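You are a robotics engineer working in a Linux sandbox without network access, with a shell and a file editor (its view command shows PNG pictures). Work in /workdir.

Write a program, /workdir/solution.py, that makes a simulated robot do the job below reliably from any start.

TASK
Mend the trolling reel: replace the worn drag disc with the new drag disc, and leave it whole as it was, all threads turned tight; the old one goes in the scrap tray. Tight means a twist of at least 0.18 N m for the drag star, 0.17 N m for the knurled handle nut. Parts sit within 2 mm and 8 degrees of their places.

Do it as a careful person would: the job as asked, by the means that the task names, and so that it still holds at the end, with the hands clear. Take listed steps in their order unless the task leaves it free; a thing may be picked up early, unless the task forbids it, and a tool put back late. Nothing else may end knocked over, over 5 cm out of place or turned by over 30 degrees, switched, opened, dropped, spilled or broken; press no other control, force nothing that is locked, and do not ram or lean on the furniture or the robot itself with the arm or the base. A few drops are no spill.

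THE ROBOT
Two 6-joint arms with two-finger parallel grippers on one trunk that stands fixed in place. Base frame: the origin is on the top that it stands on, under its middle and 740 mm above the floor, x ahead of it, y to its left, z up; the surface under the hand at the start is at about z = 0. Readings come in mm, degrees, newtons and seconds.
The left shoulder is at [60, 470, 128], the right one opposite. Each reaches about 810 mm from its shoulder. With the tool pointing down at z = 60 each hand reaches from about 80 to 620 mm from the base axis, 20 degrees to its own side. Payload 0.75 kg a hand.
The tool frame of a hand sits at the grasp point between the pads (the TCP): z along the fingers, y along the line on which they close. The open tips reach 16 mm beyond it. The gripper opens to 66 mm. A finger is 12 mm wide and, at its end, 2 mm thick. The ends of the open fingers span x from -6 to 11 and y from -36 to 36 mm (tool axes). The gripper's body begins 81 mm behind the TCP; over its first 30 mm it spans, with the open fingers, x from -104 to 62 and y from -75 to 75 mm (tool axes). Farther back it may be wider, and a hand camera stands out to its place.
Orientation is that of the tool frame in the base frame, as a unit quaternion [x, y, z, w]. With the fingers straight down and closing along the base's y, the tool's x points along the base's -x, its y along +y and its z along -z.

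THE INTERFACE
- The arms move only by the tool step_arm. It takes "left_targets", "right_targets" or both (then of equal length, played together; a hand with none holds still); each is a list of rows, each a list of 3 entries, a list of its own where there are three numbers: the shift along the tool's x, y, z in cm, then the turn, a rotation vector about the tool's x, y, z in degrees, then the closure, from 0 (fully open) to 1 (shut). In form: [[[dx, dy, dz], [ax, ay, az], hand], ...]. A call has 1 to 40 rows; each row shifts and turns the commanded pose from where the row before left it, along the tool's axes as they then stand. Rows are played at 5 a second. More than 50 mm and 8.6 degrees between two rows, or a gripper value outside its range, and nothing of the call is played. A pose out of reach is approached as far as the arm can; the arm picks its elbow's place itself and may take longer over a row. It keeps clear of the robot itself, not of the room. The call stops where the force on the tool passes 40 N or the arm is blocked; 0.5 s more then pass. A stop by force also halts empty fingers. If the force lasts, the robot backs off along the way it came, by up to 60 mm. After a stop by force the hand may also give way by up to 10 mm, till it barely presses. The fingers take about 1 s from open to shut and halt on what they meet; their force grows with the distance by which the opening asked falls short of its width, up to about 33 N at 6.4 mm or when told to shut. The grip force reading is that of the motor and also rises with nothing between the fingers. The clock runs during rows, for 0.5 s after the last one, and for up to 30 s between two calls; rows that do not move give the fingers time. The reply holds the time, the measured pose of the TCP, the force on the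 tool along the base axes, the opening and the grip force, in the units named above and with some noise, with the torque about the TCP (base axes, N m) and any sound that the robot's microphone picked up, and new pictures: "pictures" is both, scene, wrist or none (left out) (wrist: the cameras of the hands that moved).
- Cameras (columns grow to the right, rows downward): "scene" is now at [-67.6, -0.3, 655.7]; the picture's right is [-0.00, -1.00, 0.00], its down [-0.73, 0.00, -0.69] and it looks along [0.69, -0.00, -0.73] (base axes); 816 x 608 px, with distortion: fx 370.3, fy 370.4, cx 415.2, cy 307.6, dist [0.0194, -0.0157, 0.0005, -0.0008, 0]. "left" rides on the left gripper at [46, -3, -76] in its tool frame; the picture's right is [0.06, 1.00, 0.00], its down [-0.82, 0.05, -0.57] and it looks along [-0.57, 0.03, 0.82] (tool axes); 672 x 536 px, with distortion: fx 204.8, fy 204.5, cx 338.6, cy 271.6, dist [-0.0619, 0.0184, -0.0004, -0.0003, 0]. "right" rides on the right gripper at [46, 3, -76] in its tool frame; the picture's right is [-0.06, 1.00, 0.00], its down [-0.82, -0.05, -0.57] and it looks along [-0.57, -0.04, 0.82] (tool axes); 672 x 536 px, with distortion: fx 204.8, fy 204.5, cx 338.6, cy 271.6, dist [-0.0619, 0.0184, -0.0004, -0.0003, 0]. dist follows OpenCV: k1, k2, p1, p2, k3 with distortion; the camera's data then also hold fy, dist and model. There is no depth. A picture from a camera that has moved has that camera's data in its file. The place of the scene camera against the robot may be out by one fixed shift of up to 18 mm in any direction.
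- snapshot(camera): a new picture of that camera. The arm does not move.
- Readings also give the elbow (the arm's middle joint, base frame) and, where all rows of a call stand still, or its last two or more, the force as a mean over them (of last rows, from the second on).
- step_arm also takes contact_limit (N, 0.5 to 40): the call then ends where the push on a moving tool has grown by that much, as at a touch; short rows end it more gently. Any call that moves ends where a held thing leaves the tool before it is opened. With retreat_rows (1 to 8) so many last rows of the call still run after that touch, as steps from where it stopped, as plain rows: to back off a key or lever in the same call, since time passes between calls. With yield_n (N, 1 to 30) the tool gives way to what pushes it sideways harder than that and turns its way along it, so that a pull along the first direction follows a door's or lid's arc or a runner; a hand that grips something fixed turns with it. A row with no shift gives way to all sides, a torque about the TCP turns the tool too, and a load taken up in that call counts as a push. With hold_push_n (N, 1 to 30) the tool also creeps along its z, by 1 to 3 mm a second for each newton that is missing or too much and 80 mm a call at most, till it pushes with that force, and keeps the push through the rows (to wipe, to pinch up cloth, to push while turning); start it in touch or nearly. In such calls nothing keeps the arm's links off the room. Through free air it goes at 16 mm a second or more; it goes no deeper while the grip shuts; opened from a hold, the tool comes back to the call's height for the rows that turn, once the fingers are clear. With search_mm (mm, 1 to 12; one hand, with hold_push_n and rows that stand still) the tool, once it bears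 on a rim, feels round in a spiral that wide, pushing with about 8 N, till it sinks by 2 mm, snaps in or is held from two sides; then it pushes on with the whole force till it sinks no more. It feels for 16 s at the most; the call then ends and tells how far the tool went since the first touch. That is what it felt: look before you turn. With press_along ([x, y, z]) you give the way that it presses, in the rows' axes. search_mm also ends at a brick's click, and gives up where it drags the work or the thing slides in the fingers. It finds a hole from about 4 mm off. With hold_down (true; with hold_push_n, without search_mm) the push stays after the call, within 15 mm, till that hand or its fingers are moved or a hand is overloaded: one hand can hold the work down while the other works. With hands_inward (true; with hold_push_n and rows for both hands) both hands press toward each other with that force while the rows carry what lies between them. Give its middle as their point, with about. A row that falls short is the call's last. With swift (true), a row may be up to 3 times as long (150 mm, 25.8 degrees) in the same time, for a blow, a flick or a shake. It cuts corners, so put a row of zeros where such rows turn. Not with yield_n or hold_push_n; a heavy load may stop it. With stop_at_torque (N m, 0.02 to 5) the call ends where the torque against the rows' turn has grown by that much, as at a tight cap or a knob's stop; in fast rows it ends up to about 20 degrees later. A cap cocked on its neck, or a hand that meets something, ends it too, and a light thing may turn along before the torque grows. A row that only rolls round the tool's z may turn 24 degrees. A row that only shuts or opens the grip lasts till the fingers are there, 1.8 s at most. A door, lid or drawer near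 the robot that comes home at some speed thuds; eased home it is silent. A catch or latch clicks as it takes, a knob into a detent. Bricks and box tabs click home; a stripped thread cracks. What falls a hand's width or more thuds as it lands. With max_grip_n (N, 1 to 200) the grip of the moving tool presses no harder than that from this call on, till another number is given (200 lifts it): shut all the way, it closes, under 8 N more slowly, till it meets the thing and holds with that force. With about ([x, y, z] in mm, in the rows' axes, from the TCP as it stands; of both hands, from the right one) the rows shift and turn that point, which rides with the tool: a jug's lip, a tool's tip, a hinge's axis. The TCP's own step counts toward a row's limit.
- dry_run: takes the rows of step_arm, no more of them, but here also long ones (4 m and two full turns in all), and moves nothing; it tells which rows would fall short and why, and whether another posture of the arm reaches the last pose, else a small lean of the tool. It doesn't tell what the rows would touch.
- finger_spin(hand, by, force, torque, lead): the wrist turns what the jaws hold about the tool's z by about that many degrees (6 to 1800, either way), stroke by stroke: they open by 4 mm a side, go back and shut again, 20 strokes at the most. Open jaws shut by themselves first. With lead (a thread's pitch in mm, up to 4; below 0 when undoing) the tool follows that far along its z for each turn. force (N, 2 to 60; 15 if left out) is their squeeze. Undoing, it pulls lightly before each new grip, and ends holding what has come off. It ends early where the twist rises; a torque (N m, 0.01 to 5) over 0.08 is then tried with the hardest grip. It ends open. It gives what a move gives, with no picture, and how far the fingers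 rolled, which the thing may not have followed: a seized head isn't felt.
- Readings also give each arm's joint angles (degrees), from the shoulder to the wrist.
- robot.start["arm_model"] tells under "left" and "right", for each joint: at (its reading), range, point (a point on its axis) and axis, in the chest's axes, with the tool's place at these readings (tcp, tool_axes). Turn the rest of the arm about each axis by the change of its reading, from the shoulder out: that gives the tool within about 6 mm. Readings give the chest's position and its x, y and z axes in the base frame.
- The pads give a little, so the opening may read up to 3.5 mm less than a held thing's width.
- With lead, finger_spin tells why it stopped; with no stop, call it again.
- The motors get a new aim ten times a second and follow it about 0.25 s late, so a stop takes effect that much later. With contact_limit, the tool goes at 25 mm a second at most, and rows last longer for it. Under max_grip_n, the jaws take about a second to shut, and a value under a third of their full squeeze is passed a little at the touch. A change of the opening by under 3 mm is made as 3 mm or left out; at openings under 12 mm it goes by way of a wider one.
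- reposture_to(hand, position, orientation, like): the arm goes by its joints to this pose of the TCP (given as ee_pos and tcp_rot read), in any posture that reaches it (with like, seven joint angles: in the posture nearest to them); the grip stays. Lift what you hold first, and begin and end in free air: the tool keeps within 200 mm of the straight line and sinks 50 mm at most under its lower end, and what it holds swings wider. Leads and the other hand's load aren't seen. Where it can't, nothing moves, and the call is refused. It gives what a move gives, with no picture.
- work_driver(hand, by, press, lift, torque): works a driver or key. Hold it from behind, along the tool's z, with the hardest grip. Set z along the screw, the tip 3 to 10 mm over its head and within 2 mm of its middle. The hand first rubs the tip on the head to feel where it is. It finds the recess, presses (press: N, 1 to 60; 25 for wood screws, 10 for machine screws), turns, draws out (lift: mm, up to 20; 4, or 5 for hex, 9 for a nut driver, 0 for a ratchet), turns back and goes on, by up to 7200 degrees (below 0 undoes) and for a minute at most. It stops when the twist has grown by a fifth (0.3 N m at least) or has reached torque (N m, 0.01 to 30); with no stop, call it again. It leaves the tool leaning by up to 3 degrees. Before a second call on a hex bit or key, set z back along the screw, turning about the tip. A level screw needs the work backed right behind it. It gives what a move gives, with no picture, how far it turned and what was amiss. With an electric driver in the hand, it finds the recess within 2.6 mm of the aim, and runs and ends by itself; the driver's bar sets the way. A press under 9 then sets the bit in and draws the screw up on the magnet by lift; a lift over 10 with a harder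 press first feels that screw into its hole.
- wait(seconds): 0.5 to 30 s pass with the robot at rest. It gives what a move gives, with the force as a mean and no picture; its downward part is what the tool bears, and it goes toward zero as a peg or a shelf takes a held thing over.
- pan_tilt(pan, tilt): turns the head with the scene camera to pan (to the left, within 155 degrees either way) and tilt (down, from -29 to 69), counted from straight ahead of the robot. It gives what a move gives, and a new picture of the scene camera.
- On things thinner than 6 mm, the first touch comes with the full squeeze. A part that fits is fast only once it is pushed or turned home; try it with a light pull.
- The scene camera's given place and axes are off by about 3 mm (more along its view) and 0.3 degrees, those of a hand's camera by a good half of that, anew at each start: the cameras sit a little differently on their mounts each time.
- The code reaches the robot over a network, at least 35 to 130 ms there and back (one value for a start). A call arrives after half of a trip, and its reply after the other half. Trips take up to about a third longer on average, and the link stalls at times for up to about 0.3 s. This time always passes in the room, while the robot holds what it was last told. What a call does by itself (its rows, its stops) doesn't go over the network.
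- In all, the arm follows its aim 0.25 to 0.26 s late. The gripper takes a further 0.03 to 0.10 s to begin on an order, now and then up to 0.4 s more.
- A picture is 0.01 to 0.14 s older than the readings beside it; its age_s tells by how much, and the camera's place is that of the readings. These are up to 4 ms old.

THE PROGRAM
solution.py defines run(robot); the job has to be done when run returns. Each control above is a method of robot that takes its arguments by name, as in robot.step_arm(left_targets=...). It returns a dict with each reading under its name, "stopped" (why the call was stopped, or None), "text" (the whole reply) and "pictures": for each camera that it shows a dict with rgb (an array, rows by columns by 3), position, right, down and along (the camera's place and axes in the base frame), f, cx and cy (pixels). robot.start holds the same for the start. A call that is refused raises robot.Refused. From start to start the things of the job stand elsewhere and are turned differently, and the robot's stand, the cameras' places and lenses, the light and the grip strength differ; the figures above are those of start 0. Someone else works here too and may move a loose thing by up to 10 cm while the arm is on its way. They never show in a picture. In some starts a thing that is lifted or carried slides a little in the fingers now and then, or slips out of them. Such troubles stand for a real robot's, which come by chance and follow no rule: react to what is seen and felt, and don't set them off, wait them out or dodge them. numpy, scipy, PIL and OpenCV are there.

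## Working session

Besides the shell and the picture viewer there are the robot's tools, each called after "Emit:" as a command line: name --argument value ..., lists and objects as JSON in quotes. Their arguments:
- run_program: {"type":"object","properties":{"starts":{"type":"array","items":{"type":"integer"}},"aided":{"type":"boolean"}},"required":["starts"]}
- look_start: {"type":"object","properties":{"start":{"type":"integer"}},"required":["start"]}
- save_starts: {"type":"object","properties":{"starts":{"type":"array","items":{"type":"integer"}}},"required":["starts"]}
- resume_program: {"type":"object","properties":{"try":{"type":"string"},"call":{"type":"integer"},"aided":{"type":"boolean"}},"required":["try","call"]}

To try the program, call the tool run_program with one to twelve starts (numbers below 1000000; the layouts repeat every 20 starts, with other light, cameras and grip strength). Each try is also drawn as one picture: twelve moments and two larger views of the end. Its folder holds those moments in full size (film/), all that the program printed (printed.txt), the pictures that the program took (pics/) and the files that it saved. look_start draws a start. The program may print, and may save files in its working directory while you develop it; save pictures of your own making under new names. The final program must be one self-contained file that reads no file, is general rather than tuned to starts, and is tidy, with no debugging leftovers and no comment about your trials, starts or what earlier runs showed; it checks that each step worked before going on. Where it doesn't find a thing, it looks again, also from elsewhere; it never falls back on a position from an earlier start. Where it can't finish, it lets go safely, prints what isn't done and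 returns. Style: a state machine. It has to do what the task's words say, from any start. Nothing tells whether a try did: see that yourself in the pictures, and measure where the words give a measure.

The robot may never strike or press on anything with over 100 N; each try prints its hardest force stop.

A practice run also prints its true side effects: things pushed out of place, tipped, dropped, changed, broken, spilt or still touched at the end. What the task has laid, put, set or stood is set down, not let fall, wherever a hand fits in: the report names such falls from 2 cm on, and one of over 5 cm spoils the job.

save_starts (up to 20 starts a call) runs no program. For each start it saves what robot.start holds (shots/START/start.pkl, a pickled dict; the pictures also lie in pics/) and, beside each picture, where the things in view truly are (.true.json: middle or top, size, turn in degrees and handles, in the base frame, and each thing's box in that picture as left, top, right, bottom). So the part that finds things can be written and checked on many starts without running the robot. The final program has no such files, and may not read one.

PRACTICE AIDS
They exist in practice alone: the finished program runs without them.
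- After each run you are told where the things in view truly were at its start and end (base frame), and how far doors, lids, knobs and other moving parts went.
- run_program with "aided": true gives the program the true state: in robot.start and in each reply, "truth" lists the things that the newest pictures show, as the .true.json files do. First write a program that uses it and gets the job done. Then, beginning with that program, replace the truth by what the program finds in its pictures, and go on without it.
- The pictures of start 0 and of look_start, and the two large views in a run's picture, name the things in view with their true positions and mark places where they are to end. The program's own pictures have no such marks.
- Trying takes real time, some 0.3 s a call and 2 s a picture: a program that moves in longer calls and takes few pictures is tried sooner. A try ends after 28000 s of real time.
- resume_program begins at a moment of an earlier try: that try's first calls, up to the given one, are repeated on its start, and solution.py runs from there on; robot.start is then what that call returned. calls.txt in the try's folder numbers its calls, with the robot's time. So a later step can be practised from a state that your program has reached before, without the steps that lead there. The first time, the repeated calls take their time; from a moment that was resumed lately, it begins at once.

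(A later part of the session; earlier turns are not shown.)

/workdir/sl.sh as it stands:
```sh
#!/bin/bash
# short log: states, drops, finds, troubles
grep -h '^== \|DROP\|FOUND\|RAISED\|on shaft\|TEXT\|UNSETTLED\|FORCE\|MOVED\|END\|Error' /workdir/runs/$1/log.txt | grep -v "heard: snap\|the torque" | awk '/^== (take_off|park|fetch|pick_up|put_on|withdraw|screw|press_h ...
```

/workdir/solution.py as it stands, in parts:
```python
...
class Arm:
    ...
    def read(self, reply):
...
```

```bash
cd /workdir && cat b.sh r.sh an.sh && ls keep src && ./b.sh z_debug && python3 -c "import ast;ast.parse(open('solution.py').read())" && wc -l solution.py src/*.py
```

```text
#!/bin/bash
cd /workdir; f=""; for x in "$@"; do f="$f src/$x.py"; done; cat src/a_head.py src/b_arm.py src/c_vision.py src/d_parts.py src/e_bench.py src/f_hands.py src/g_job.py $f > solution.py; python -m py_compile solution.py
#!/bin/bash
# usage: r.sh run call [state] [stop-expression] [extra files]
cd /workdir
echo "CFG.update(resume=('$1', $2), state=${3:-None}, stop=lambda job, name: ${4:-False})" > src/y_cfg.py
./b.sh z_debug y_cfg "${@:5}"
#!/bin/bash
# anomalies of a batch
for d in /workdir/runs/$1_start*; do b=$(basename $d); echo "--- $b parks $(grep -c '^== park' $d/log.txt) $(grep END $d/log.txt)"; ./sl.sh $b ${2:-170} | grep -v '^  \.\.\|heard: pop\|== survey\|== inspect\|== finish\|^END' | head -${3:-14}; done
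keep:
solution_034.py
solution_049.py
src_034
src_049

src:
a_head.py
b_arm.py
c_vision.py
d_parts.py
e_bench.py
f_hands.py
g_job.py
x1.py
x10.py
x11.py
x12.py
x13.py
x14.py
x15.py
x16.py
x2.py
x3.py
x4.py
x5.py
x6.py
x7.py
x8.py
x9.py
x_common.py
y_cfg.py
z_debug.py
  2229 solution.py
    69 src/a_head.py
   416 src/b_arm.py
   340 src/c_vision.py
   230 src/d_parts.py
   137 src/e_bench.py
   315 src/f_hands.py
   598 src/g_job.py
    24 src/x1.py
    17 src/x10.py
     7 src/x11.py
    25 src/x12.py
    25 src/x13.py
    27 src/x14.py
    19 src/x15.py
    15 src/x16.py
    20 src/x2.py
    41 src/x3.py
    13 src/x4.py
    25 src/x5.py
    25 src/x6.py
    26 src/x7.py
     9 src/x8.py
    14 src/x9.py
    68 src/x_common.py
     1 src/y_cfg.py
   124 src/z_debug.py
  4859 total
```

```bash
cd /workdir && cat src/g_job.py
```

```text
# ---------------------------------------------------------------- the job

HEAD_POSES = [(0, 60), (0, 45), (30, 55), (-30, 55)]
MOST_ROUNDS = 36
SURE, LIKELY = 1.3, 0.95


class Job(Worker):
    """The state machine: each state is a method that returns the name of the next."""

    def __init__(self, robot):
        super().__init__(robot)
        self.part = self.last_seen = self.last_axes = self.loose = self.handed = self.reason = None
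        self.rounds = dict.fromkeys([None, WORN] + WHOLE, 0)
        self.hand_yaws, self.leads, self.fallen, self.attempts = {}, [], set(), 0
        self.inspected = False

    def run(self, state="survey"):
        while state:
            try:
                state = getattr(self, state)()
            except (Trouble, self.robot.Refused) as trouble:
                self.reason = str(trouble)
                self.rounds[self.part] += 1
                state = "give_up" if state == "survey" or self.rounds[self.part] > MOST_ROUNDS else "recover"

    def survey(self):
        reel, places, leaflet = Reel.find(View(self.robot.start["pictures"]["scene"])), {}, None
        for pose in HEAD_POSES:
            reel = reel or Reel.find(self.overlook(*pose))
        if reel is None:
            raise Trouble("the reel is not to be seen")
        self.bench = Bench(reel, [arm.chain.points[0] for arm in self.arms])
        self.main, self.helper = self.arms if reel.foot[1] > 0 else self.arms[::-1]
        self.arm = self.helper
        self.rest()
        for pose in HEAD_POSES:
            view = self.overlook(*pose)
            self.bench.leaflet = self.bench.leaflet or find_leaflet(view)
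            for part, level, least in ((NEW, STAND.height, 1.25), (TRAY, 0.0, 1.0)):
                merit, p, rot = best_of(part.sight(view, np.array([300.0, 0.0, level]), 420))
                if merit > least:
                    self.bench.lay(part, np.r_[p[:2], level], rot)
            if NEW in self.bench.lying and TRAY in self.bench.lying:
                return "decide"
            self.arm = self.main
            self.rest()
        raise Trouble("the new disc or the scrap tray is not to be seen")

    def decide(self):
        fitted = self.bench.fitted
        if fitted != WHOLE[:len(fitted)]:
            self.part = fitted[-1]
            return "take_off"
        if not self.bench.in_tray(WORN):
            self.part = WORN
            return "fetch"
        if fitted != WHOLE:
            self.part = WHOLE[len(fitted)]
            return "fetch"
        return "finish" if self.inspected else "inspect"

    def route(self):
        """Where the part in the hand goes next."""
        fitted = self.bench.fitted
        if self.part is WORN:
            return "scrap" if self.scrapper() is self.arm else "hand_over"
        if self.arm is not self.main:
            return "hand_over"
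        due = self.bench.in_tray(WORN) and fitted + [self.part] == WHOLE[:len(fitted) + 1]
        return "put_on" if due and self.holds_square() else "park"

    def scrapper(self):
        tray = self.bench.lying[TRAY][0] + 40 * UP
        return self.main if self.main.stretch(tray) < max(EASY_REACH, self.helper.stretch(tray)) else self.helper

    # ------------------------------------------------------------ taking apart

    def take_off(self):
        part, bench = self.part, self.bench
        p, rot = self.loose or bench.seat(part)
        self.last_seen, self.last_axes = p, rot
        self.use(self.main)
        arm = self.arm
        yaw = arm.bearing(p) + wrap(heading(rot) - arm.bearing(p), part.period) if part.period else 0.0
        arm.set_opening(part.opening(rot))
        self.travel(tips_at(p, yaw) * FLAT + CRUISE * UP, yaw)
        view = self.look()
        if part.period:
            merit, _, seen = best_of(part.sight(view, p, 3, 0, ON_SHAFT))
            veer = wrap(heading(seen) - heading(rot), part.period) if merit > 1 else 0.0
            rot, yaw = about_z(veer) @ rot, yaw + veer
            if part is CRANK and not self.loose:
                bench.crank_yaw = heading(rot)
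        if part.turns:
            self.undo(p, rot)
        else:
            arm.aim = attitude(yaw)
            self.reach_down(part.grip_point(p, rot, yaw))
            if not self.close_on(part, p, rot):
                raise Trouble("the fingers do not close on the %s" % part.name)
        bench.fitted.pop()
        self.loose = None
        self.leads.clear()
        self.lift_off()
        return "route"

    def lift_off(self):
        if not self.arm.move(self.hand_for(self.bench.reel.axis(SHAFT_TOP + 16)), free=False):
            raise Trouble("the %s sticks on the shaft" % self.part.name)

    def undo(self, p, rot):
        """Turn the threaded part until a light pull lifts it."""
        arm, part = self.arm, self.part
        low, high = arm.yaw_range(p)
        yaw = low + (heading(rot) - low) % part.period if part.period else low
        goal = part.grip_point(p, rot, yaw)
        arm.move(goal * FLAT + CRUISE * UP, yaw)
        self.reach_down(goal)
        if not self.close_on(part, p, rot):
            raise Trouble("the fingers do not close on the %s" % part.name)
        if self.loose and self.comes_away():
            return
        for _ in range(int(part.turns * 2) + 4):
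            before = arm.yaw()
            arm.roll(high - before, (high - before) / 360)
            if self.comes_away():
                return
            sweep = arm.yaw() - before
            p = np.r_[p[:2], min(p[2] + sweep / 360, part.seat + part.turns)]
            rot = self.grip_anew(p, about_z(sweep) @ rot, 0)
        raise Trouble("the %s does not come off its thread" % part.name)

    def grip_anew(self, p, rot, end):
        """Wind the open hand back to that end of its range and grip the threaded part again; gives the part's turn."""
        arm, part = self.arm, self.part
        limit, inward = arm.yaw_range(p)[end], 1 - 2 * end

        def fitting(rot):
            return limit + inward * (inward * (heading(rot) - limit) % part.period if part.period else 0.0)

        self.last_seen = p
        self.let_go()
        rise = part.height + 5 if part.period else 6.0
        arm.lift(rise)
        arm.roll(fitting(rot) - arm.yaw())
        if part.period:
            merit, _, seen = best_of(part.sight(self.look(), p, 3, 0, ON_SHAFT))
            rot = about_z(heading(seen)) if merit > 0.8 else rot
            arm.move(part.grip_point(p, rot, fitting(rot)) + rise * UP, fitting(rot))
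        arm.move(part.grip_point(p, rot, arm.aim), speed=40)
        arm.settle(part.grip_point(p, rot, arm.aim), 0.5, 3, 0.9)
        if not self.close_on(part, p, rot):
            raise Trouble("the fingers do not close on the %s" % part.name)
        return rot

    # ------------------------------------------------------------ setting down

    def park(self):
        arm, foot = self.arm, self.bench.reel.foot
        side, distance = np.sign(arm.chain.points[0, 1]), 150 + 25 * max(0, len(self.bench.fitted) - 1)

        def cost(p):
            return (abs(length(p - foot) - distance) / 3 + max(0, 320 - arm.radius(p)) + max(0, arm.radius(p) - 470)
                    + max(0, p[0] - 330) / 2 + max(0, 130 - side * (p[1] - foot[1])))

        spots = block(range(150, 441, 12), range(-540, 541, 12), (0,))
        spots = [p for p in spots if 220 < arm.radius(p) < 560 and abs(arm.bearing(p)) < WAIST - 6]
        return self.set_aside([(cost(p), p) for p in spots if length((p - self.last_seen) * FLAT) > 25], arm)

    def hand_over(self):
        self.handed = self.part
        spots = [(max(arm.stretch(p + 30 * UP) for arm in self.arms), p)
                 for p in block(range(170, 431, 10), range(-160, 161, 10), (0,))]
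        spots = [(1000 * max(0, far - 0.92) + max(0, 260 - p[0]) / 2, p) for far, p in spots if far < 1.06]
        return self.set_aside(spots, self.other(self.arm))

    def set_aside(self, spots, receiver):
        """Set the part down on the best of the spots that is seen to be bare; where none looks so, touch has to tell."""
        arm, part = self.arm, self.part
        for tries in range(8):
            spot, turns = self.best_place(spots, receiver)
            if spot is None:
                break
            self.travel(self.hand_for(spot + 55 * UP, turns), turns)
            view = self.look()
            self.inspect_load(view)
            view.hide(part.body(*arm.held()))
            outline = part.body(0, about_z(heading(arm.held()[1]))) * FLAT
            room = np.vstack([spot + outline * (k + 10 / part.reach) for k in np.linspace(0, 1, 8)])
            if view.is_bare(room) or tries > 3 and self.rounds[part] > 2:
                return self.set_down(spot)
            spots = [(cost, p) for cost, p in spots if length(p - spot) > 30]
        raise Trouble("there is no free place for the %s" % part.name)

    def set_down(self, spot):
        arm, part = self.arm, self.part
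        goal = self.release_point(spot, arm.aim)
        arm.move(goal + 8 * UP, speed=100)
        if goal[2] > self.hand_for(spot)[2]:
            arm.move(goal, speed=20, free=False, contact_limit=16)
        elif self.bear_down(goal) > 9 + self.rounds[part]:
            arm.lift(30)
            raise Trouble("something is in the way under the %s" % part.name)
        arm.lift(0.3, free=False)
        p, rot = arm.held()
        self.last_seen, self.last_axes = np.r_[part.middle(p, rot)[:2], spot[2]], rot
        self.hand_yaws[part] = arm.aim[0]
        self.let_go()
        arm.lift(part.height + 20, speed=100)
        found = tilt(rot) < 20 and part.locate(self.look(), self.last_seen, about_z(heading(rot)), 15)
        if not found or self.attempts:
            return "search"
        self.bench.lay(part, np.r_[found[0][:2], spot[2]], about_z(heading(found[1])))
        return "decide"

    def find_tray(self, view):
        merit, p, rot = best_of(TRAY.sight(view, self.bench.lying[TRAY][0], 130))
        if merit > 1.0:
            self.bench.lay(TRAY, p * FLAT, about_z(heading(rot)))
        return merit > 1.0

    def scrap(self):
        arm, bench = self.arm, self.bench
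        for _ in range(4):
            middle = bench.lying[TRAY][0]
            self.hover(middle + [25, 0, 125], 0.0)
            view = self.look()
            self.inspect_load(view)
            view.hide(WORN.body(*arm.held()))
            if not self.find_tray(view):
                self.hover(middle + [0, 180 * np.sign(arm.chain.points[0, 1]), 125], 0.0)
                if not any(self.find_tray(self.overlook(*pose)) for pose in HEAD_POSES):
                    raise Trouble("the scrap tray is not to be seen")
            elif length(bench.lying[TRAY][0] - middle) < 25:
                break
            if self.scrapper() is not arm:
                return "hand_over"
        spot = bench.lying[TRAY][0] + TRAY_FLOOR * UP
        turns = self.release_stance(spot, np.inf, TRAY_FLOOR)[1]
        if turns is None:
            raise Trouble("the hand has no room over the scrap tray")
        self.travel(self.hand_for(spot + 35 * UP, turns), turns)
        state = self.set_down(spot)
        if state == "decide":
            arm.lift(50, speed=100)
            self.find_tray(self.look())
        return state

    # ------------------------------------------------------------ picking up

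    def fetch(self):
        part, bench = self.part, self.bench
        p, rot = bench.lying[part]
        self.last_seen, self.last_axes = part.middle(p, rot), rot
        if part is CRANK and tilt(rot) > 20:
            rot = min(rot, rot @ about_z(180), key=lambda end: min(self.stance(arm, part, p, end)[0] for arm in self.arms))
            bench.lay(part, p, rot)
        preferred = self.hand_yaws.get(part, 0.0) + 50 * wrap(self.rounds[part], 3)
        arm = self.scrapper() if part is WORN else self.main
        cost, turns = self.stance(arm, part, p, rot, preferred)
        instead = self.stance(self.other(arm), part, p, rot, preferred, cost - 100)[1]
        if instead is not None and (turns is None or part is not self.handed):
            arm, turns = self.other(arm), instead
        if turns is None:
            raise Trouble("no hand gets at the %s" % part.name)
        self.use(arm)
        arm.set_opening(part.opening(rot))
        self.hover(part.grip_point(p, rot, turns[0]) * FLAT + (self.last_seen[2] + 78) * UP, turns[0])
        self.look_again()
        for attempt in range(3):
            p, rot = bench.lying[part]
            turns = self.stance(arm, part, p, rot, turns[0])[1]
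            if turns is None:
                raise Trouble("the %s hand does not get at the %s" % (arm.side, part.name))
            goal = part.grip_point(p, rot, turns)
            goal[2] = tips_at(part.body(p, rot)[:, 2].max() + 6, turns)[2]
            if attempt and length(turns - arm.aim) < 12:
                arm.move(arm.within_reach(goal, turns), turns)
            else:
                self.travel(goal + 25 * UP * bool(self.leads), turns)
            if self.look_again() < 4:
                return "pick_up"
        raise Trouble("the %s does not keep its place" % part.name)

    def look_again(self):
        """Bring the lying part's pose up to date; gives how far any of it has moved."""
        part = self.part
        p, rot = self.bench.lying[part]
        level = min(abs(tilt(rot) - rest) for rest in part.grips) < 1
        found = part.locate(self.look(), p, rot, 20, LEVEL if level else ASKEW)
        if found is None and self.leads:
            return 0.0
        if found is None:
            raise Trouble("the %s is not where it was" % part.name)
        if level:
            found = np.r_[found[0][:2], p[2]], about_z(angles(found[1] @ rot.T)[2]) @ rot
        self.bench.lay(part, *found)
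        return length(found[0] - p)

    def pick_up(self):
        arm, part = self.arm, self.part
        p, rot = self.bench.lying[part]
        yaws = part.grip_yaws(rot, arm.aim[0])
        turns = np.r_[yaws[abs(yaws - arm.aim[0]).argmin()], arm.aim[1:]]
        goal, upright = part.grip_point(p, rot, turns), tilt(rot) < 1
        if arm.move(goal + 4 * UP, turns, speed=40, contact_limit=25):
            arm.settle(goal + 4 * UP, 0.5, 3, 1.5)
        elif self.bear_down(goal) > 6:
            raise Trouble("something is in the fingers' way")
        if upright and p[2] < 1:
            tips = goal[2] - tips_at(0, turns)[2] - 5 * abs(hand_axes(turns)[2, 0])
            if not self.feel_height(goal - (tips - part.flange) * UP):
                raise Trouble("the fingers do not get down beside the %s" % part.name)
        elif self.leads and p[2] != STAND.height:
            goal[2] += max(-4.0, self.bear_down(goal) + 0.7)
        arm.move(goal, speed=20, free=False)
        arm.settle(goal, 1.2, 2, 1.2)
        if not self.close_on(part, p, rot, 2.5 if upright else FULL_OPENING):
            raise Trouble("the fingers do not close on the %s" % part.name)
        del self.bench.lying[part]
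        if not arm.lift(35, speed=70, free=False):
            self.let_go()
            raise Trouble("the %s is caught" % part.name)
        self.inspect_load(self.look())
        self.rounds[part] += not self.holds_square()
        self.leads.clear()
        return "route"

    # ------------------------------------------------------------ putting together

    def put_on(self):
        arm, part, bench = self.arm, self.part, self.bench
        axis = bench.reel.axis
        yaw = arm.yaw_range(axis(0))[1] if part.turns else 0.0
        if part is CRANK:
            veer = wrap(bench.crank_yaw - heading(DOWN @ arm.hold[1]) - arm.bearing(axis(0)))
            yaw = arm.bearing(axis(0)) + (veer if abs(veer) < 155 else wrap(veer, 180))
        self.travel(self.hand_for(axis(SHAFT_TOP + 20), yaw), yaw)
        self.inspect_load(self.look())
        if not self.holds_square():
            self.rounds[part] += 1
            return "park"
        if part is CRANK:
            arm.aim = attitude(yaw + wrap(bench.crank_yaw - heading(DOWN @ arm.hold[1]) - yaw, 180))
        self.attempts += 1
        nudge = about_z(135 * self.attempts)[:, 0] * 1.2 * (self.attempts > 2)
        goal = self.hand_for(axis(SHAFT_TOP + 4) + nudge)
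        arm.move(goal, speed=50)
        arm.settle(goal)
        arm.sounds.clear()
        if self.bear_down(self.hand_for(axis(part.seat + part.turns) + nudge)) > 4.5:
            raise Trouble("the %s does not go down the shaft" % part.name)
        self.last_seen = axis(part.seat + part.turns)
        if part.turns:
            return "screw"
        arm.lift(0.3, free=False)
        self.let_go()
        return "press_home" if part is COVER else "withdraw"

    def press_home(self):
        """Push the cover onto its catch with both fingertips."""
        arm = self.arm
        top = tips_at(self.bench.reel.axis(COVER.seat + COVER.height), arm.aim)
        arm.move(top + 8 * UP)
        arm.set_opening(34)
        arm.settle(top + 5 * UP)
        for depth in range(3, 22, 2):
            if any("snap" in sound for sound in arm.sounds) or arm.force[2] > 33:
                break
            arm.move(top - depth * UP, speed=20, free=False, still=2)
        arm.move(top + 3 * UP, speed=40, free=False)
        if not any("snap" in sound for sound in arm.sounds):
            raise Trouble("the gear cover does not snap home")
        return "withdraw"

    def screw(self):
        arm, part, reel = self.arm, self.part, self.bench.reel
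        low = arm.yaw_range(reel.foot)[0]
        rot, turned = about_z(heading(arm.held()[1])), 0.0
        for stroke in range(int(part.turns * 2) + 6):
            before = arm.yaw()
            brisk = max(0.0, min(before - low, 360 * (part.turns - 0.5) - turned))
            free = brisk < 10 or arm.roll(-brisk, -brisk / 360, stop_at_torque=0.12)
            if free and arm.yaw() - low > 10:
                free = arm.roll(low - arm.yaw(), (low - arm.yaw()) / 360, 8.0, stop_at_torque=0.12)
            tight = not free and self.tighten(low - 10)
            turned += before - arm.yaw()
            if tight and turned < 360 * (part.turns - 1):
                raise Trouble("the %s jams on its thread" % part.name)
            if tight:
                self.let_go()
                return "withdraw"
            if stroke == 0 and self.comes_away():
                raise Trouble("the %s does not take its thread" % part.name)
            p = reel.axis(part.seat + max(0.0, part.turns - turned / 360))
            rot = self.grip_anew(p, about_z(arm.yaw() - before) @ rot, 1)
        raise Trouble("the %s does not get tight" % part.name)

    def tighten(self, last_yaw):
        """Turn on in small steps until the twist, less the wrist's own friction, is well above what is asked."""
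        arm, twists = self.arm, []
        while arm.yaw() > last_yaw and len(twists) < 25:
            arm.roll(-2.5, still=2)
            twists.append(-arm.twist - np.mean(arm.idle_twists))
            if len(twists) > 1 and min(twists[-2:]) > 1.6 * self.part.tight:
                return True
        return False

    def withdraw(self):
        arm = self.arm
        arm.lift(20)
        self.look()
        arm.move(arm.position() * FLAT + CRUISE * UP, speed=100)
        self.bench.fitted.append(self.part)
        self.attempts = 0
        return "decide"

    # ------------------------------------------------------------ when a step has not worked

    def recover(self):
        """Keep the part if it is still held and free to move; otherwise clear the hand and look for it."""
        arm, axis = self.arm, self.bench.reel.axis
        if arm.load:
            (p, self.last_axes), grip = arm.held(), arm.grip
            on_shaft = length((p - axis(0)) * FLAT) < 25 and p[2] < SHAFT_TOP + 10
            self.last_seen = axis(p[2]) if on_shaft else p
            if arm.still_holds():
                if not on_shaft:
                    return "route"
                if self.part not in self.bench.fitted and arm.grip > grip - 3 and self.comes_away():
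                    self.lift_off()
                    return self.try_otherwise()
                self.let_go()
            else:
                self.fallen.add(self.part)
        return "search"

    def try_otherwise(self):
        """A part that does not go on is gripped anew. The star looks alike from both sides: if it has fallen, it is turned over."""
        if self.part is STAR and STAR in self.fallen and self.attempts % 3 == 0:
            offset, axes = self.arm.hold
            self.arm.hold = offset + axes[:, 2] * STAR.height, axes @ turn([180, 0, 0])
        return "park" if self.attempts % 3 == 2 else "route"

    def search(self):
        """Find the part anew, on the shaft or lying somewhere; the next grip has to prove that it is there."""
        part, bench = self.part, self.bench
        self.rounds[part] += 1
        if self.rounds[part] > MOST_ROUNDS:
            return "give_up"
        self.use(self.arm if self.arm.calibrated else self.main)
        bench.lying.pop(part, None)
        bench.fitted = [other for other in bench.fitted if other is not part]
        self.margin = WARY_MARGIN
        self.loose = self.search_shaft()
        found = self.loose or self.search_bench()
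        if found is None:
            self.rounds[part] += MOST_ROUNDS // 2
            self.leads.clear()
            raise Trouble("the %s is not to be found" % part.name)
        self.margin = MARGIN
        p, rot = found
        if part is CRANK and rot[:, 0] @ self.last_axes[:, 0] < 0:
            rot = rot @ about_z(180)
        self.leads.append((p, rot))
        if self.loose:
            self.loose = p, rot
            bench.fitted.append(part)
            return "take_off"
        bench.lay(part, p, rot)
        if part is WORN and bench.in_tray(WORN):
            return "decide"
        return "decide" if tilt(rot) < 1 and length(p - self.last_seen) < 15 else "fetch"

    def search_shaft(self):
        """The part's pose on the shaft, if it is seen there or was last there, and grips have not disproved it."""
        part, axis = self.part, self.bench.reel.axis
        off_axis = length((self.last_seen - axis(0)) * FLAT)
        tries = sum(length((p - axis(0)) * FLAT) < 1e-6 for p, _ in self.leads)
        if off_axis > 60 or self.last_seen[2] < 80 or tries > 2:
            return None
        self.use(self.main)
        view = self.peer(axis(0), CRUISE, 40 - 45 * tries)
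        heights = np.arange(part.seat, SHAFT_TOP + 1, 2.0) if view else []
        merit, p, rot = best_of([found for z in heights for found in part.sight(view, axis(z), 1, 0, ON_SHAFT)])
        rested = np.clip(self.last_seen[2], part.seat, part.seat + part.turns)
        if merit > 1.15:
            return axis(p[2] if tries == 1 else rested), about_z(heading(rot))
        return (axis(rested), self.bench.seat(part)[1]) if off_axis < 12 and not tries else None

    def search_bench(self):
        """The part's pose by the first sure second sighting, or else by the best one; near its last place first."""
        spots = [self.last_seen * FLAT + [87 * i, 100 * (j + i % 2 / 2), 0] for i in range(-6, 7) for j in range(-11, 12)]
        spots = sorted((p for p in spots if 60 < p[0] < 560 and abs(p[1]) < 600), key=lambda p: length(p - self.last_seen))
        examined, best = [], best_of([])
        for near in (True, False):
            for spot, view in self.sweep([p for p in spots if (length((p - self.last_seen) * FLAT) < 220) == near]):
                earlier = list(examined)
                for merit, p, rot in sorted(self.likenesses(view, spot, 70), key=lambda entry: -entry[0])[:4]:
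                    middle = self.part.middle(p, rot)
                    if any(length(middle - other) < 15 for other in earlier):
                        best = best_of([best, (merit, *self.bench.settled(self.part, p, rot))])
                    elif merit > LIKELY and all(length(middle - other) > 15 for other in examined):
                        examined.append(middle)
                        best = best_of([best, self.examine(merit, p, rot)])
                    if best[0] > SURE:
                        return best[1:]
            if best[0] > LIKELY:
                return best[1:]
        return None

    def sweep(self, spots):
        """Pictures of the spots, by the working arm as far as it gets and then by the other."""
        for arm in (self.arm, self.other(self.arm)):
            left_out = []
            for spot in spots:
                view = None
                if length(arm.within_reach(spot + 110 * UP) - spot - 110 * UP) < 60:
                    self.use(arm)
                    view = self.peer(spot, 105)
                if view:
                    yield spot, view
                else:
                    left_out.append(spot)
            spots = left_out

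    def likenesses(self, view, spot, radius, spread=LEVEL, tilts=None):
        """Merit and pose of what looks like the part, in any way that it could lie near the spot."""
        part, bench = self.part, self.bench

        def disproved(p, rot):
            return sum(length(part.middle(p, rot) - part.middle(*lead)) < 10 and abs(tilt(rot) - tilt(lead[1])) < 45
                       for lead in self.leads) > 1

        return [(merit + part.odds.get(rest, 0.0), p, rot)
                for level in bench.levels(spot, radius + part.reach / 2, part) for rest in tilts or part.grips
                for merit, p, rot in part.sight(view, spot * FLAT + level * UP, radius, rest, spread)
                if bench.bears(part, p, rot) and not disproved(p, rot)]

    def examine(self, merit, p, rot):
        """Look closely, from other sides, at what seems to be the part; gives the best merit and pose."""
        part, bench = self.part, self.bench
        middle, found, looks = part.middle(p, rot), [], 0
        for view in filter(None, (self.peer(middle, middle[2] + 60, veer) for veer in (35, -40))):
            looks += 1
            found += [(merit, *bench.settled(part, p, rot)) for merit, p, rot in self.likenesses(view, middle, 20)]
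            if bench.clearance(middle[None] * FLAT) < part.reach + 10:
                found += [(merit - 0.1, p, rot) for merit, p, rot in self.likenesses(view, middle, 20, ASKEW)]
                if best_of(found)[0] < SURE:
                    leaning = [22, 45, 67] + [135, 158] * (180 in part.grips)
                    found += [(merit - 0.12, p, rot) for merit, p, rot in self.likenesses(view, middle, 20, ASKEW, leaning)]
            if part is WORN:
                self.find_tray(view)
        return best_of(found) if looks else (merit - 0.3, *bench.settled(part, p, rot))

    # ------------------------------------------------------------ the end

    def inspect(self):
        """See that the worn disc still lies in the tray."""
        self.part, self.inspected = WORN, True
        self.rest()
        view = self.overlook(*HEAD_POSES[0])
        seen = self.find_tray(view)
        self.last_seen = self.bench.lying[TRAY][0] + TRAY_FLOOR * UP
        merit, p, rot = best_of(WORN.sight(view, self.last_seen, 35))
        if not seen or merit < 1.0:
            return "search"
        self.bench.lay(WORN, p, rot)
        return "decide"

    def finish(self):
        self.rest()
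        print("The new drag disc is fitted, the threads are tight and the worn disc lies in the scrap tray.")

    def give_up(self):
        """Set down what is held, take the hand clear and tell what is left undone."""
        arm, bench = self.arm, self.bench
        for step in (self.recover, self.park, self.put_down_here, self.rest) if bench else ():
            try:
                if arm.load or step == self.rest:
                    step()
            except (Trouble, self.robot.Refused):
                continue
        fitted = bench.fitted[:len(bench.fitted) - bool(self.loose)] if bench else [WORN]
        undone = ["the %s is not refitted" % part.name for part in WHOLE if part not in fitted]
        undone += ["the worn disc is not in the scrap tray"] * (not bench or not bench.in_tray(WORN))
        print("Stopped, because %s. Not done: %s." % (self.reason, "; ".join(undone) or "the last check"))

    def put_down_here(self):
        try:
            self.bear_down(self.hand_for(self.arm.held()[0] * FLAT))
        finally:
            self.let_go()


def run(robot):
    Job(robot).run()
```

```bash
cd /workdir && cat src/a_head.py src/b_arm.py
```

```text
import cv2
import numpy as np
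from scipy.spatial.transform import Rotation

DOWN = np.diag([-1.0, 1.0, -1.0])
UP = np.array([0.0, 0.0, 1.0])
FLAT = np.array([1.0, 1.0, 0.0])
TIP = 16.0
PAD = 3.0
FULL_OPENING = 66.0


class Trouble(Exception):
    """A step did not work."""


def turn(vector):
    return Rotation.from_rotvec(vector, degrees=True).as_matrix()


def angles(matrix):
    return Rotation.from_matrix(matrix).as_rotvec(degrees=True)


def about_z(degrees):
    return turn([0.0, 0.0, degrees])


def wrap(degrees, period=360.0):
    return (degrees + period / 2) % period - period / 2


def attitude(turns):
    """A hand's attitude: its yaw, then its lean about the level x and y. A number alone is a yaw without lean."""
    return np.r_[turns, 0.0, 0.0][:3]


def hand_axes(turns):
    yaw, *lean = attitude(turns)
    return about_z(yaw) @ turn([*lean, 0.0]) @ DOWN


def tips_at(point, turns):
    """Where the TCP has to be for the middle between the fingertips to be at the point."""
    return point - hand_axes(turns) @ [PAD, 0.0, TIP]


def heading(rot):
    return float(np.degrees(np.arctan2(rot[1, 0], rot[0, 0])))


def tilt(rot):
    return float(np.degrees(np.arccos(np.clip(rot[2, 2], -1, 1))))


def lever(arm):
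    """How the end of a lever shifts for each degree that it is turned about x, y and z."""
    return np.cross(np.eye(3), arm).T * np.pi / 180


def square_up(matrix):
    u, _, v = np.linalg.svd(matrix)
    return u @ v


def length(vector):
    return float(np.linalg.norm(vector))


# ---------------------------------------------------------------- the arm

JOINTS = [0, 1, 3, 4, 5, 6]
WAIST = 75.0
EASY_REACH, FULL_REACH, STRAIGHT = 0.96, 0.984, 0.99
LEAST_RADIUS = 170.0
MOST_ROWS = 40


class Chain:
    """The arm's nominal geometry."""

    def __init__(self, start, side):
        model = start["arm_model"][side]
        chest = np.array(start["chest position"])
        chest[:2] = np.where(abs(chest[:2]) < 1, 0, chest[:2])
        self.home = np.array(model["at"])[JOINTS]
        self.limits = np.array(model["range"])[JOINTS] + [3, -3]
        self.limits[0] = np.clip(self.limits[0], -WAIST, WAIST)
        self.points = np.array(model["point"])[JOINTS] + chest
        axes = np.array(model["axis"])[JOINTS]
        self.axes = axes / np.linalg.norm(axes, axis=1)[:, None]
        self.tcp = np.array(model["tcp"]) + chest
        self.tool = square_up(np.array(model["tool_axes"]).T)

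    def links(self, q):
        turns = turn(self.axes * (q - self.home)[:, None])
        rot, shift = np.eye(3), np.zeros(3)
        points, axes = np.empty((6, 3)), np.empty((6, 3))
        for i in range(6):
            points[i], axes[i] = rot @ self.points[i] + shift, rot @ self.axes[i]
            rot = rot @ turns[i]
            shift = points[i] - rot @ self.points[i]
        return rot @ self.tcp + shift, rot @ self.tool, points, axes

    def pose(self, q):
        return self.links(q)[:2]

    def jacobian(self, q):
        p, _, points, axes = self.links(q)
        return np.vstack([np.cross(axes, p - points).T * np.pi / 180, axes.T])

    def weight(self, q):
        """Gravity's torque on shoulder and elbow, about a usual value."""
        p, _, points, axes = self.links(q)
        middles = np.array([0.35 * points[1] + 0.65 * points[2], (points[2] + points[4]) / 2, (points[4] + p) / 2])
        loads = np.outer([7.8e-3, 7.4e-3, 7.1e-3], -UP)
        return np.array([np.cross(middles - points[1], loads).sum(0) @ axes[1] - 5.5,
                         np.cross(middles[1:] - points[2], loads[1:]).sum(0) @ axes[2] - 3.4])

    def stretch(self, wrist):
        """How straight the arm is with its wrist at that point: 1 at the end of its reach."""
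        return length(wrist - self.points[1]) / np.linalg.norm(np.diff(self.points[[1, 2, 4]], axis=0), axis=1).sum()

    def solve(self, p, rot, q, pose=None):
        """Joint angles near q that give the pose, or None."""
        q = np.array(q, float)
        for _ in range(40):
            p_now, rot_now = (pose or self.pose)(q)
            error = np.r_[p - p_now, angles(rot @ rot_now.T)]
            if abs(error).max() < 0.01:
                return q
            step = np.linalg.lstsq(self.jacobian(q), error, rcond=1e-6)[0]
            q += step * min(1.0, 15.0 / abs(step).max())
        return None


class Calibration:
    """Where hand and camera truly are for given joint readings, learnt from views of the reel and from touch.

    Terms: turn and shift of the arm's foot, joint offsets, joint gains, sag of shoulder and elbow,
    shift and turn of the camera on its mount, and how far red and wood spread in its pictures.
    """

    SPREAD = np.r_[0.8, 0.8, 2.0, 15, 15, 3, 2.5, 1.0, 1.0, 2.5, 2.5, 3.0, [0.4] * 6, 0.15, 0.2,
                   [1.8] * 3, [0.2] * 3, 0.4, 0.4]
    UNMODELLED = np.array([0.3, 0.3, 0.4, 0.08, 0.08, 0.06])

    def __init__(self, chain, mount):
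        self.chain, self.mount = chain, mount
        self.terms = np.r_[np.zeros(len(self.SPREAD) - 2), -0.3, -0.3]
        self.prior, self.spread = self.terms.copy(), self.SPREAD.copy()
        self.views, self.touches, self.shifts = [], [], []
        self.anchors, self.weights = np.zeros((0, 3)), np.zeros((0, 6))

    def _hand(self, q):
        x = self.terms
        true_q = q + x[6:12] + x[12:18] * (q - self.chain.home) / 57.3
        true_q[1:3] += x[18:20] * self.chain.weight(q)
        p, rot = self.chain.pose(true_q)
        foot, lean = self.chain.points[0], turn(x[:3])
        return foot + x[3:6] + lean @ (p - foot), lean @ rot

    def _kernel(self, a, b):
        return np.exp(-((a[:, None] - b[None]) ** 2).sum(-1) / (2 * 90.0 ** 2))

    def hand(self, q):
        p, rot = self._hand(q)
        rest = self._kernel(p[None], self.anchors)[0] @ self.weights
        return p + rest[:3], turn(rest[3:]) @ rot

    def mounted(self):
        return self.mount[0] + self.terms[20:23], turn(self.terms[23:26]) @ self.mount[1]

    def camera(self, q):
        p, rot = self.hand(q)
        offset, tilt = self.mounted()
        return p + rot @ offset, rot @ tilt

    def add_fingers(self, view, width):
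        """Take in where a picture shows the open fingers, which tells how the camera sits."""
        shift = camera_shift(view, self.mount, width)
        if shift is not None:
            self.shifts.append(shift)
            self.prior[20:23] = self.terms[20:23] = np.median(self.shifts, axis=0)
            self.spread[20:23] = 0.3, 0.25, 0.9

    def add_view(self, q, camera_p, camera_rot, covariance, spill):
        """Take in a camera pose; covariance is that of the hand's shift and turn, spill their change with the colours'."""
        rot = camera_rot @ self.mount[1].T
        offset = rot @ self.mount[0]
        optics = np.hstack([np.vstack([rot, np.zeros((3, 3))]), np.vstack([lever(-offset) @ rot, rot]), -spill])
        twins = [i for i, view in enumerate(self.views) if abs(view[0] - q).max() < 4]
        if len(twins) > 1:
            del self.views[twins[0]]
        self.views = self.views[-45:] + [(q.copy(), camera_p - offset, rot, covariance, optics)]
        self._update()

    def add_touch(self, q, height):
        """Take in the TCP's true height."""
        p, rot = self.hand(q)
        self.touches.append((q.copy(), np.r_[p[:2], height], rot, np.diag([50, 50, 0.15, 20, 20, 20]) ** 2, np.zeros((6, 8))))
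        self._update()

    def _update(self):
        sights = self.touches + self.views
        n = len(sights)
        self.anchors = np.array([self._hand(sight[0])[0] for sight in sights])
        field = np.kron(self._kernel(self.anchors, self.anchors), np.diag(self.UNMODELLED ** 2))
        trust = np.ones(n)
        for _ in range(2 if n < 4 else 1):
            misses, slopes = zip(*(self._linearise(*sight) for sight in sights))
            slope = np.vstack(slopes)
            gap = np.concatenate(misses) + slope @ (self.terms - self.prior)
            for _ in range(4):
                total = field + (slope * self.spread ** 2) @ slope.T
                for i, sight in enumerate(sights):
                    total[6 * i:6 * i + 6, 6 * i:6 * i + 6] += sight[3] / trust[i]
                alpha = np.linalg.solve(total, gap)
                scores = np.array([a @ sight[3] @ a / t ** 2 for a, sight, t in zip(alpha.reshape(n, 6), sights, trust)])
                trust = np.minimum(1.0, 10.0 / np.maximum(scores, 1e-6))
            self.terms = self.prior + self.spread ** 2 * (slope.T @ alpha)
        self.weights = alpha.reshape(n, 6) * self.UNMODELLED ** 2

    def _linearise(self, q, seen_p, seen_rot, _, optics):
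        p, rot = self._hand(q)
        jac = self.chain.jacobian(q + self.terms[6:12])
        miss = np.r_[seen_p - p, angles(seen_rot @ rot.T)] - optics @ self.terms[20:]
        return miss, np.hstack([np.vstack([lever(p - self.chain.points[0]), np.eye(3)]), np.eye(6, 3),
                                jac, jac * (q - self.chain.home) / 57.3, jac[:, 1:3] * self.chain.weight(q), optics])


class Friction:
    """Per joint: reading = command + bias + sag * load - slack * direction, learnt as the arm moves."""

    def __init__(self):
        self.x = np.array([[0, 0.22, 0], [0.45, 0.58, 0.2], [0, 0.47, 0], [0, 0.3, 0], [0, 0.2, 0], [0, 0.36, 0]])
        self.cov = np.array([np.diag([0.3, 0.08, 0.06]) ** 2 for _ in range(6)])
        self.cov[[0, 3, 4, 5], 2, 2] = 0

    @staticmethod
    def _rows(load, direction):
        return np.c_[np.ones(6), -direction, [0, load[0], load[1], 0, 0, 0]]

    def lag(self, load, direction):
        return (self._rows(load, direction) * self.x).sum(1)

    def learn(self, load, direction, lag, moved):
        rows = self._rows(load, direction)
        for j in range(6):
            self.cov[j, 0, 0] += 0.03 ** 2
            surprise = lag[j] - rows[j] @ self.x[j]
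            if moved[j] or surprise * direction[j] < 0:
                gain = self.cov[j] @ rows[j] / (rows[j] @ self.cov[j] @ rows[j] + 0.1 ** 2)
                self.x[j] += gain * surprise
                self.cov[j] -= np.outer(gain, rows[j] @ self.cov[j])
        self.x[:, 1] = np.clip(self.x[:, 1], 0.05, 1.2)

    def doubt(self):
        self.cov[:, 0, 0] += 0.4 ** 2


class Arm:
    """One arm, moved by true poses of its TCP."""

    def __init__(self, robot, side):
        self.robot, self.side = robot, side
        self.chain = Chain(robot.start, side)
        self.friction = Friction()
        self.closure = 1 - robot.start[side + "_gripper_width"] / FULL_OPENING
        self.closure = min(1.0, max(0.0, self.closure))
        self.load = self.hold = None
        self.grip, self.calibrated = 0.0, False
        self.idle_twists, self.sounds = [], []
        self.read(robot.start)
        self.command = self.q.copy()
        self.heading = np.zeros(6)
        p, rot = self.chain.pose(self.q)
        picture = robot.start["pictures"].get(side) or robot.snapshot(camera=side)["pictures"][side]
        view = View(picture)
        self.calibration = Calibration(self.chain, (rot.T @ (view.p - p), rot.T @ view.rot))
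        self.aim = attitude(self.yaw())

    def read(self, reply):
        self.reply = reply
        rough = np.array(reply[self.side + "_joint angles"])[JOINTS]
        p, rot = self.chain.pose(rough)
        read_rot = Rotation.from_quat(reply[self.side + "_tcp_rot"]).as_matrix()
        error = np.r_[np.array(reply[self.side + "_ee_pos"]) - p, angles(read_rot @ rot.T), np.zeros(6)]
        scale = np.r_[[10.0] * 3, [20.0] * 3, [25.0] * 6]
        system = np.vstack([self.chain.jacobian(rough), np.eye(6)]) * scale[:, None]
        self.q = rough + np.linalg.lstsq(system, error * scale, rcond=None)[0]
        self.width = reply[self.side + "_gripper_width"]
        self.force = np.array(reply.get(self.side + "_mean force", reply[self.side + "_wrist_force"]))
        self.twist = float(np.array(reply[self.side + "_moment"]) @ read_rot[:, 2])

    def pose(self):
        return self.calibration.hand(self.q)

    def position(self):
        return self.pose()[0]

    def attitude(self):
        """The hand's attitude. Its yaw is not wrapped: it follows the wrist's roll through its whole range."""
        _, _, points, axes = self.chain.links(self.q)
        rough = self.bearing(points[4]) + self.q[5] * np.sign(axes[5, 2])
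        rot = self.pose()[1] @ DOWN
        _, _, z, w = Rotation.from_matrix(rot).as_quat()
        yaw = rough + wrap(np.degrees(2 * np.arctan2(z, w)) - rough)
        return np.r_[yaw, angles(about_z(-yaw) @ rot)[:2]]

    def yaw(self):
        return float(self.attitude()[0])

    def bearing(self, p):
        reach = p - self.chain.points[0]
        return float(np.degrees(np.arctan2(reach[1], reach[0])))

    def radius(self, p):
        return length((p - self.chain.points[0]) * FLAT)

    def stretch(self, p, turns=0.0):
        """How straight the arm is with the TCP at p; above 1 where the waist does not get there."""
        foot, x = self.chain.points[0], self.calibration.terms
        wrist = p - hand_axes(turns)[:, 2] * length(self.chain.tcp - self.chain.points[4])
        wrist = foot + (wrist - foot - x[3:6]) @ turn(x[:3])
        return self.chain.stretch(wrist) + (abs(self.bearing(wrist) * self.chain.axes[0, 2] - x[6]) > WAIST - 0.7)

    def within_reach(self, p, turns=0.0, stretch=FULL_REACH):
        """The point itself, or one near it at its height that the hand gets to."""
        p = p + (p - self.chain.points[0]) * FLAT * max(0.0, LEAST_RADIUS / self.radius(p) - 1)
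        for _ in range(60):
            excess = self.stretch(p, turns) - stretch
            if excess <= 0:
                break
            toward = (self.chain.points[0] - p) * FLAT
            if abs(self.bearing(p)) > WAIST - 6 or excess > 0.4:
                toward = np.array([1.0, np.sign(toward[1]), 0.0])
            p += 4 * toward / length(toward)
        return p

    def yaw_range(self, p):
        """The least and the greatest yaw that the wrist's roll allows with the hand at p."""
        return self.bearing(p) - 160.0, self.bearing(p) + 160.0

    def joints_for(self, p, rot, near=None):
        q = self.chain.solve(np.asarray(p, float), rot, self.q if near is None else near, self.calibration.hand)
        if q is None or (q < self.chain.limits[:, 0]).any() or (q > self.chain.limits[:, 1]).any():
            return None
        return q if self.chain.stretch(self.chain.links(q)[2][4]) < STRAIGHT else None

    def reaches(self, p, turns):
        bearing, axes = self.bearing(p), self.chain.axes
        near = np.array([bearing * np.sign(axes[0, 2]), 10, 70, 0, 60, (turns[0] - bearing) * np.sign(axes[5, 2])])
        return self.joints_for(p, hand_axes(turns), near) is not None

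    def rebase(self):
        """After a call that moved the command by itself: take it to lie where the arm is."""
        self.heading = np.zeros(6)
        self.command = self.q - self.friction.lag(self.chain.weight(self.q), self.heading)
        self.friction.doubt()

    def play(self, commands, still=0, **options):
        """Run joint commands as rows of step_arm; tells whether all were run to the end."""
        rows = []
        for command in commands:
            (p0, rot0), (p1, rot1) = self.chain.pose(self.command), self.chain.pose(command)
            swing = angles(rot0.T @ rot1)
            n = int(max(1, np.ceil(length(p1 - p0) / 48), np.ceil(length(swing) / 8.4)))
            for i in range(n):
                shift = (rot0 @ turn(swing * i / n)).T @ (p1 - p0) / n
                rows.append([(shift / 10).tolist(), (swing / n).tolist(), self.closure])
            self.command = command
        rows += [[[0, 0, 0], [0, 0, 0], self.closure]] * still
        while rows:
            batch, rows = rows[:MOST_ROWS], rows[MOST_ROWS:]
            if not self.step(batch, **options):
                return False
        return True

    def step(self, rows, **options):
        try:
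            self.read(self.robot.step_arm(**{self.side + "_targets": rows}, **options))
        except self.robot.Refused:
            self.rebase()
            raise
        self.sounds += [line for line in self.reply["text"].splitlines() if line.startswith("heard")]
        done = not (self.reply["stopped"] or any("out of reach" in key for key in self.reply))
        if not done:
            self.rebase()
        if self.load and self.width < self.grip - 4:
            raise Trouble("the %s has slipped" % self.load.name)
        return done

    def line(self, poses, speed=150.0):
        """Joint angles, one set a row, along straight lines through poses given as position and attitude."""
        last, q, path = np.r_[self.position(), self.attitude()], self.q, []
        for pose in poses:
            n = int(max(1, np.ceil(length((pose - last)[:3]) * 5 / speed), np.ceil(length((pose - last)[3:]) / 8.4)))
            for between in np.linspace(last, pose, n + 1)[1:]:
                q = self.joints_for(between[:3], hand_axes(between[3:]), q)
                if q is None:
                    return None
                path.append(q)
            last = pose
        return path

    def follow(self, path, free=True, still=1, **options):
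        before, last, commands = self.q, self.q, []
        for q in path:
            self.heading = np.where(abs(q - last) > 0.02, np.sign(q - last), self.heading * (last is not before))
            commands.append(q - self.friction.lag(self.chain.weight(q), self.heading))
            last = q
        heading = self.heading
        done = self.play(commands, still, **options)
        if done and free:
            recent = path[-4] if len(path) > 3 else before
            moved = ((self.q - recent) * heading > 0.12) & ((path[-1] - recent) * heading > 0)
            self.friction.learn(self.chain.weight(self.q), heading, self.q - self.command, moved)
        return done

    def move(self, p, turns=None, speed=60.0, **options):
        """Go straight to p; the attitude stays the one last aimed at, unless another is given."""
        self.aim = self.aim if turns is None else attitude(turns)
        path = self.line([np.r_[p, self.aim]], speed)
        if path is None:
            raise Trouble("a pose is out of the %s arm's reach" % self.side)
        return self.follow(path, **options)

    def lift(self, rise, **options):
        return self.move(self.within_reach(self.position() + rise * UP, self.aim), **options)

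    def settle(self, p, within=0.4, tries=4, height=1.0):
        """Close in on a pose in free air; the last bit is made up by the waist and the wrist."""
        rot = hand_axes(self.aim)
        for _ in range(tries):
            p_now, rot_now = self.pose()
            error = np.r_[p - p_now, angles(rot @ rot_now.T)]
            if length(error[:2]) < within and abs(error[2]) < height and length(error[3:5]) < 0.8 and abs(error[5]) < 1:
                return True
            scale = np.array([10, 10, 2.5 / height, 4, 4, 2])
            system = np.vstack([self.chain.jacobian(self.q) * scale[:, None], np.diag([0.5, 5, 4, 3, 0.5, 0.5])])
            step = np.linalg.lstsq(system, np.r_[error * scale, np.zeros(6)], rcond=None)[0]
            if not self.follow([self.q + np.where(abs(step) > 0.025, step, 0)]):
                break
        return False

    def roll(self, degrees, rise=0.0, step=23.0, still=0, **options):
        """Turn the hand about the middle of its pads (above zero: anticlockwise from above) while it rises."""
        n = int(np.clip(np.ceil(abs(degrees) / step), 1, MOST_ROWS - still))
        rows = [[[0, 0, -rise / n / 10], [0, 0, -degrees / n], self.closure]] * n
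        rows += [[[0, 0, 0], [0, 0, 0], self.closure]] * still
        p, rot = self.chain.pose(self.command)
        turned = rot @ about_z(-degrees)
        near = self.command + np.r_[np.zeros(5), degrees * np.sign(self.chain.links(self.q)[3][5, 2])]
        self.command = self.chain.solve(p - rot[:, 2] * rise + (rot - turned)[:, 0] * PAD, turned, near)
        done = self.step(rows, about=[PAD, 0, 0], **options)
        self.aim = attitude(self.yaw())
        if not self.load and abs(degrees) > 90:
            self.idle_twists.append(abs(self.twist))
        return done

    def set_opening(self, width, **options):
        self.closure = float(np.clip(1 - width / FULL_OPENING, 0, 1))
        self.play([], still=2, **options)

    def still_holds(self):
        """Let the fingers finish closing, and see whether there is anything between them."""
        self.grip = 0.0
        self.play([], still=4)
        self.grip, self.load = self.width, self.load if self.width > 3 else None
        return self.load is not None

    def held(self):
        """The pose of the part in the fingers."""
        p, rot = self.pose()
        return p + rot @ self.hold[0], rot @ self.hold[1]

    def picture(self):
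        reply = self.robot.snapshot(camera=self.side)
        view = View(reply["pictures"][self.side])
        view.p, view.rot = self.calibration.camera(self.q)
        hide_fingers(view, self.calibration.mounted(), self.width)
        return view
```

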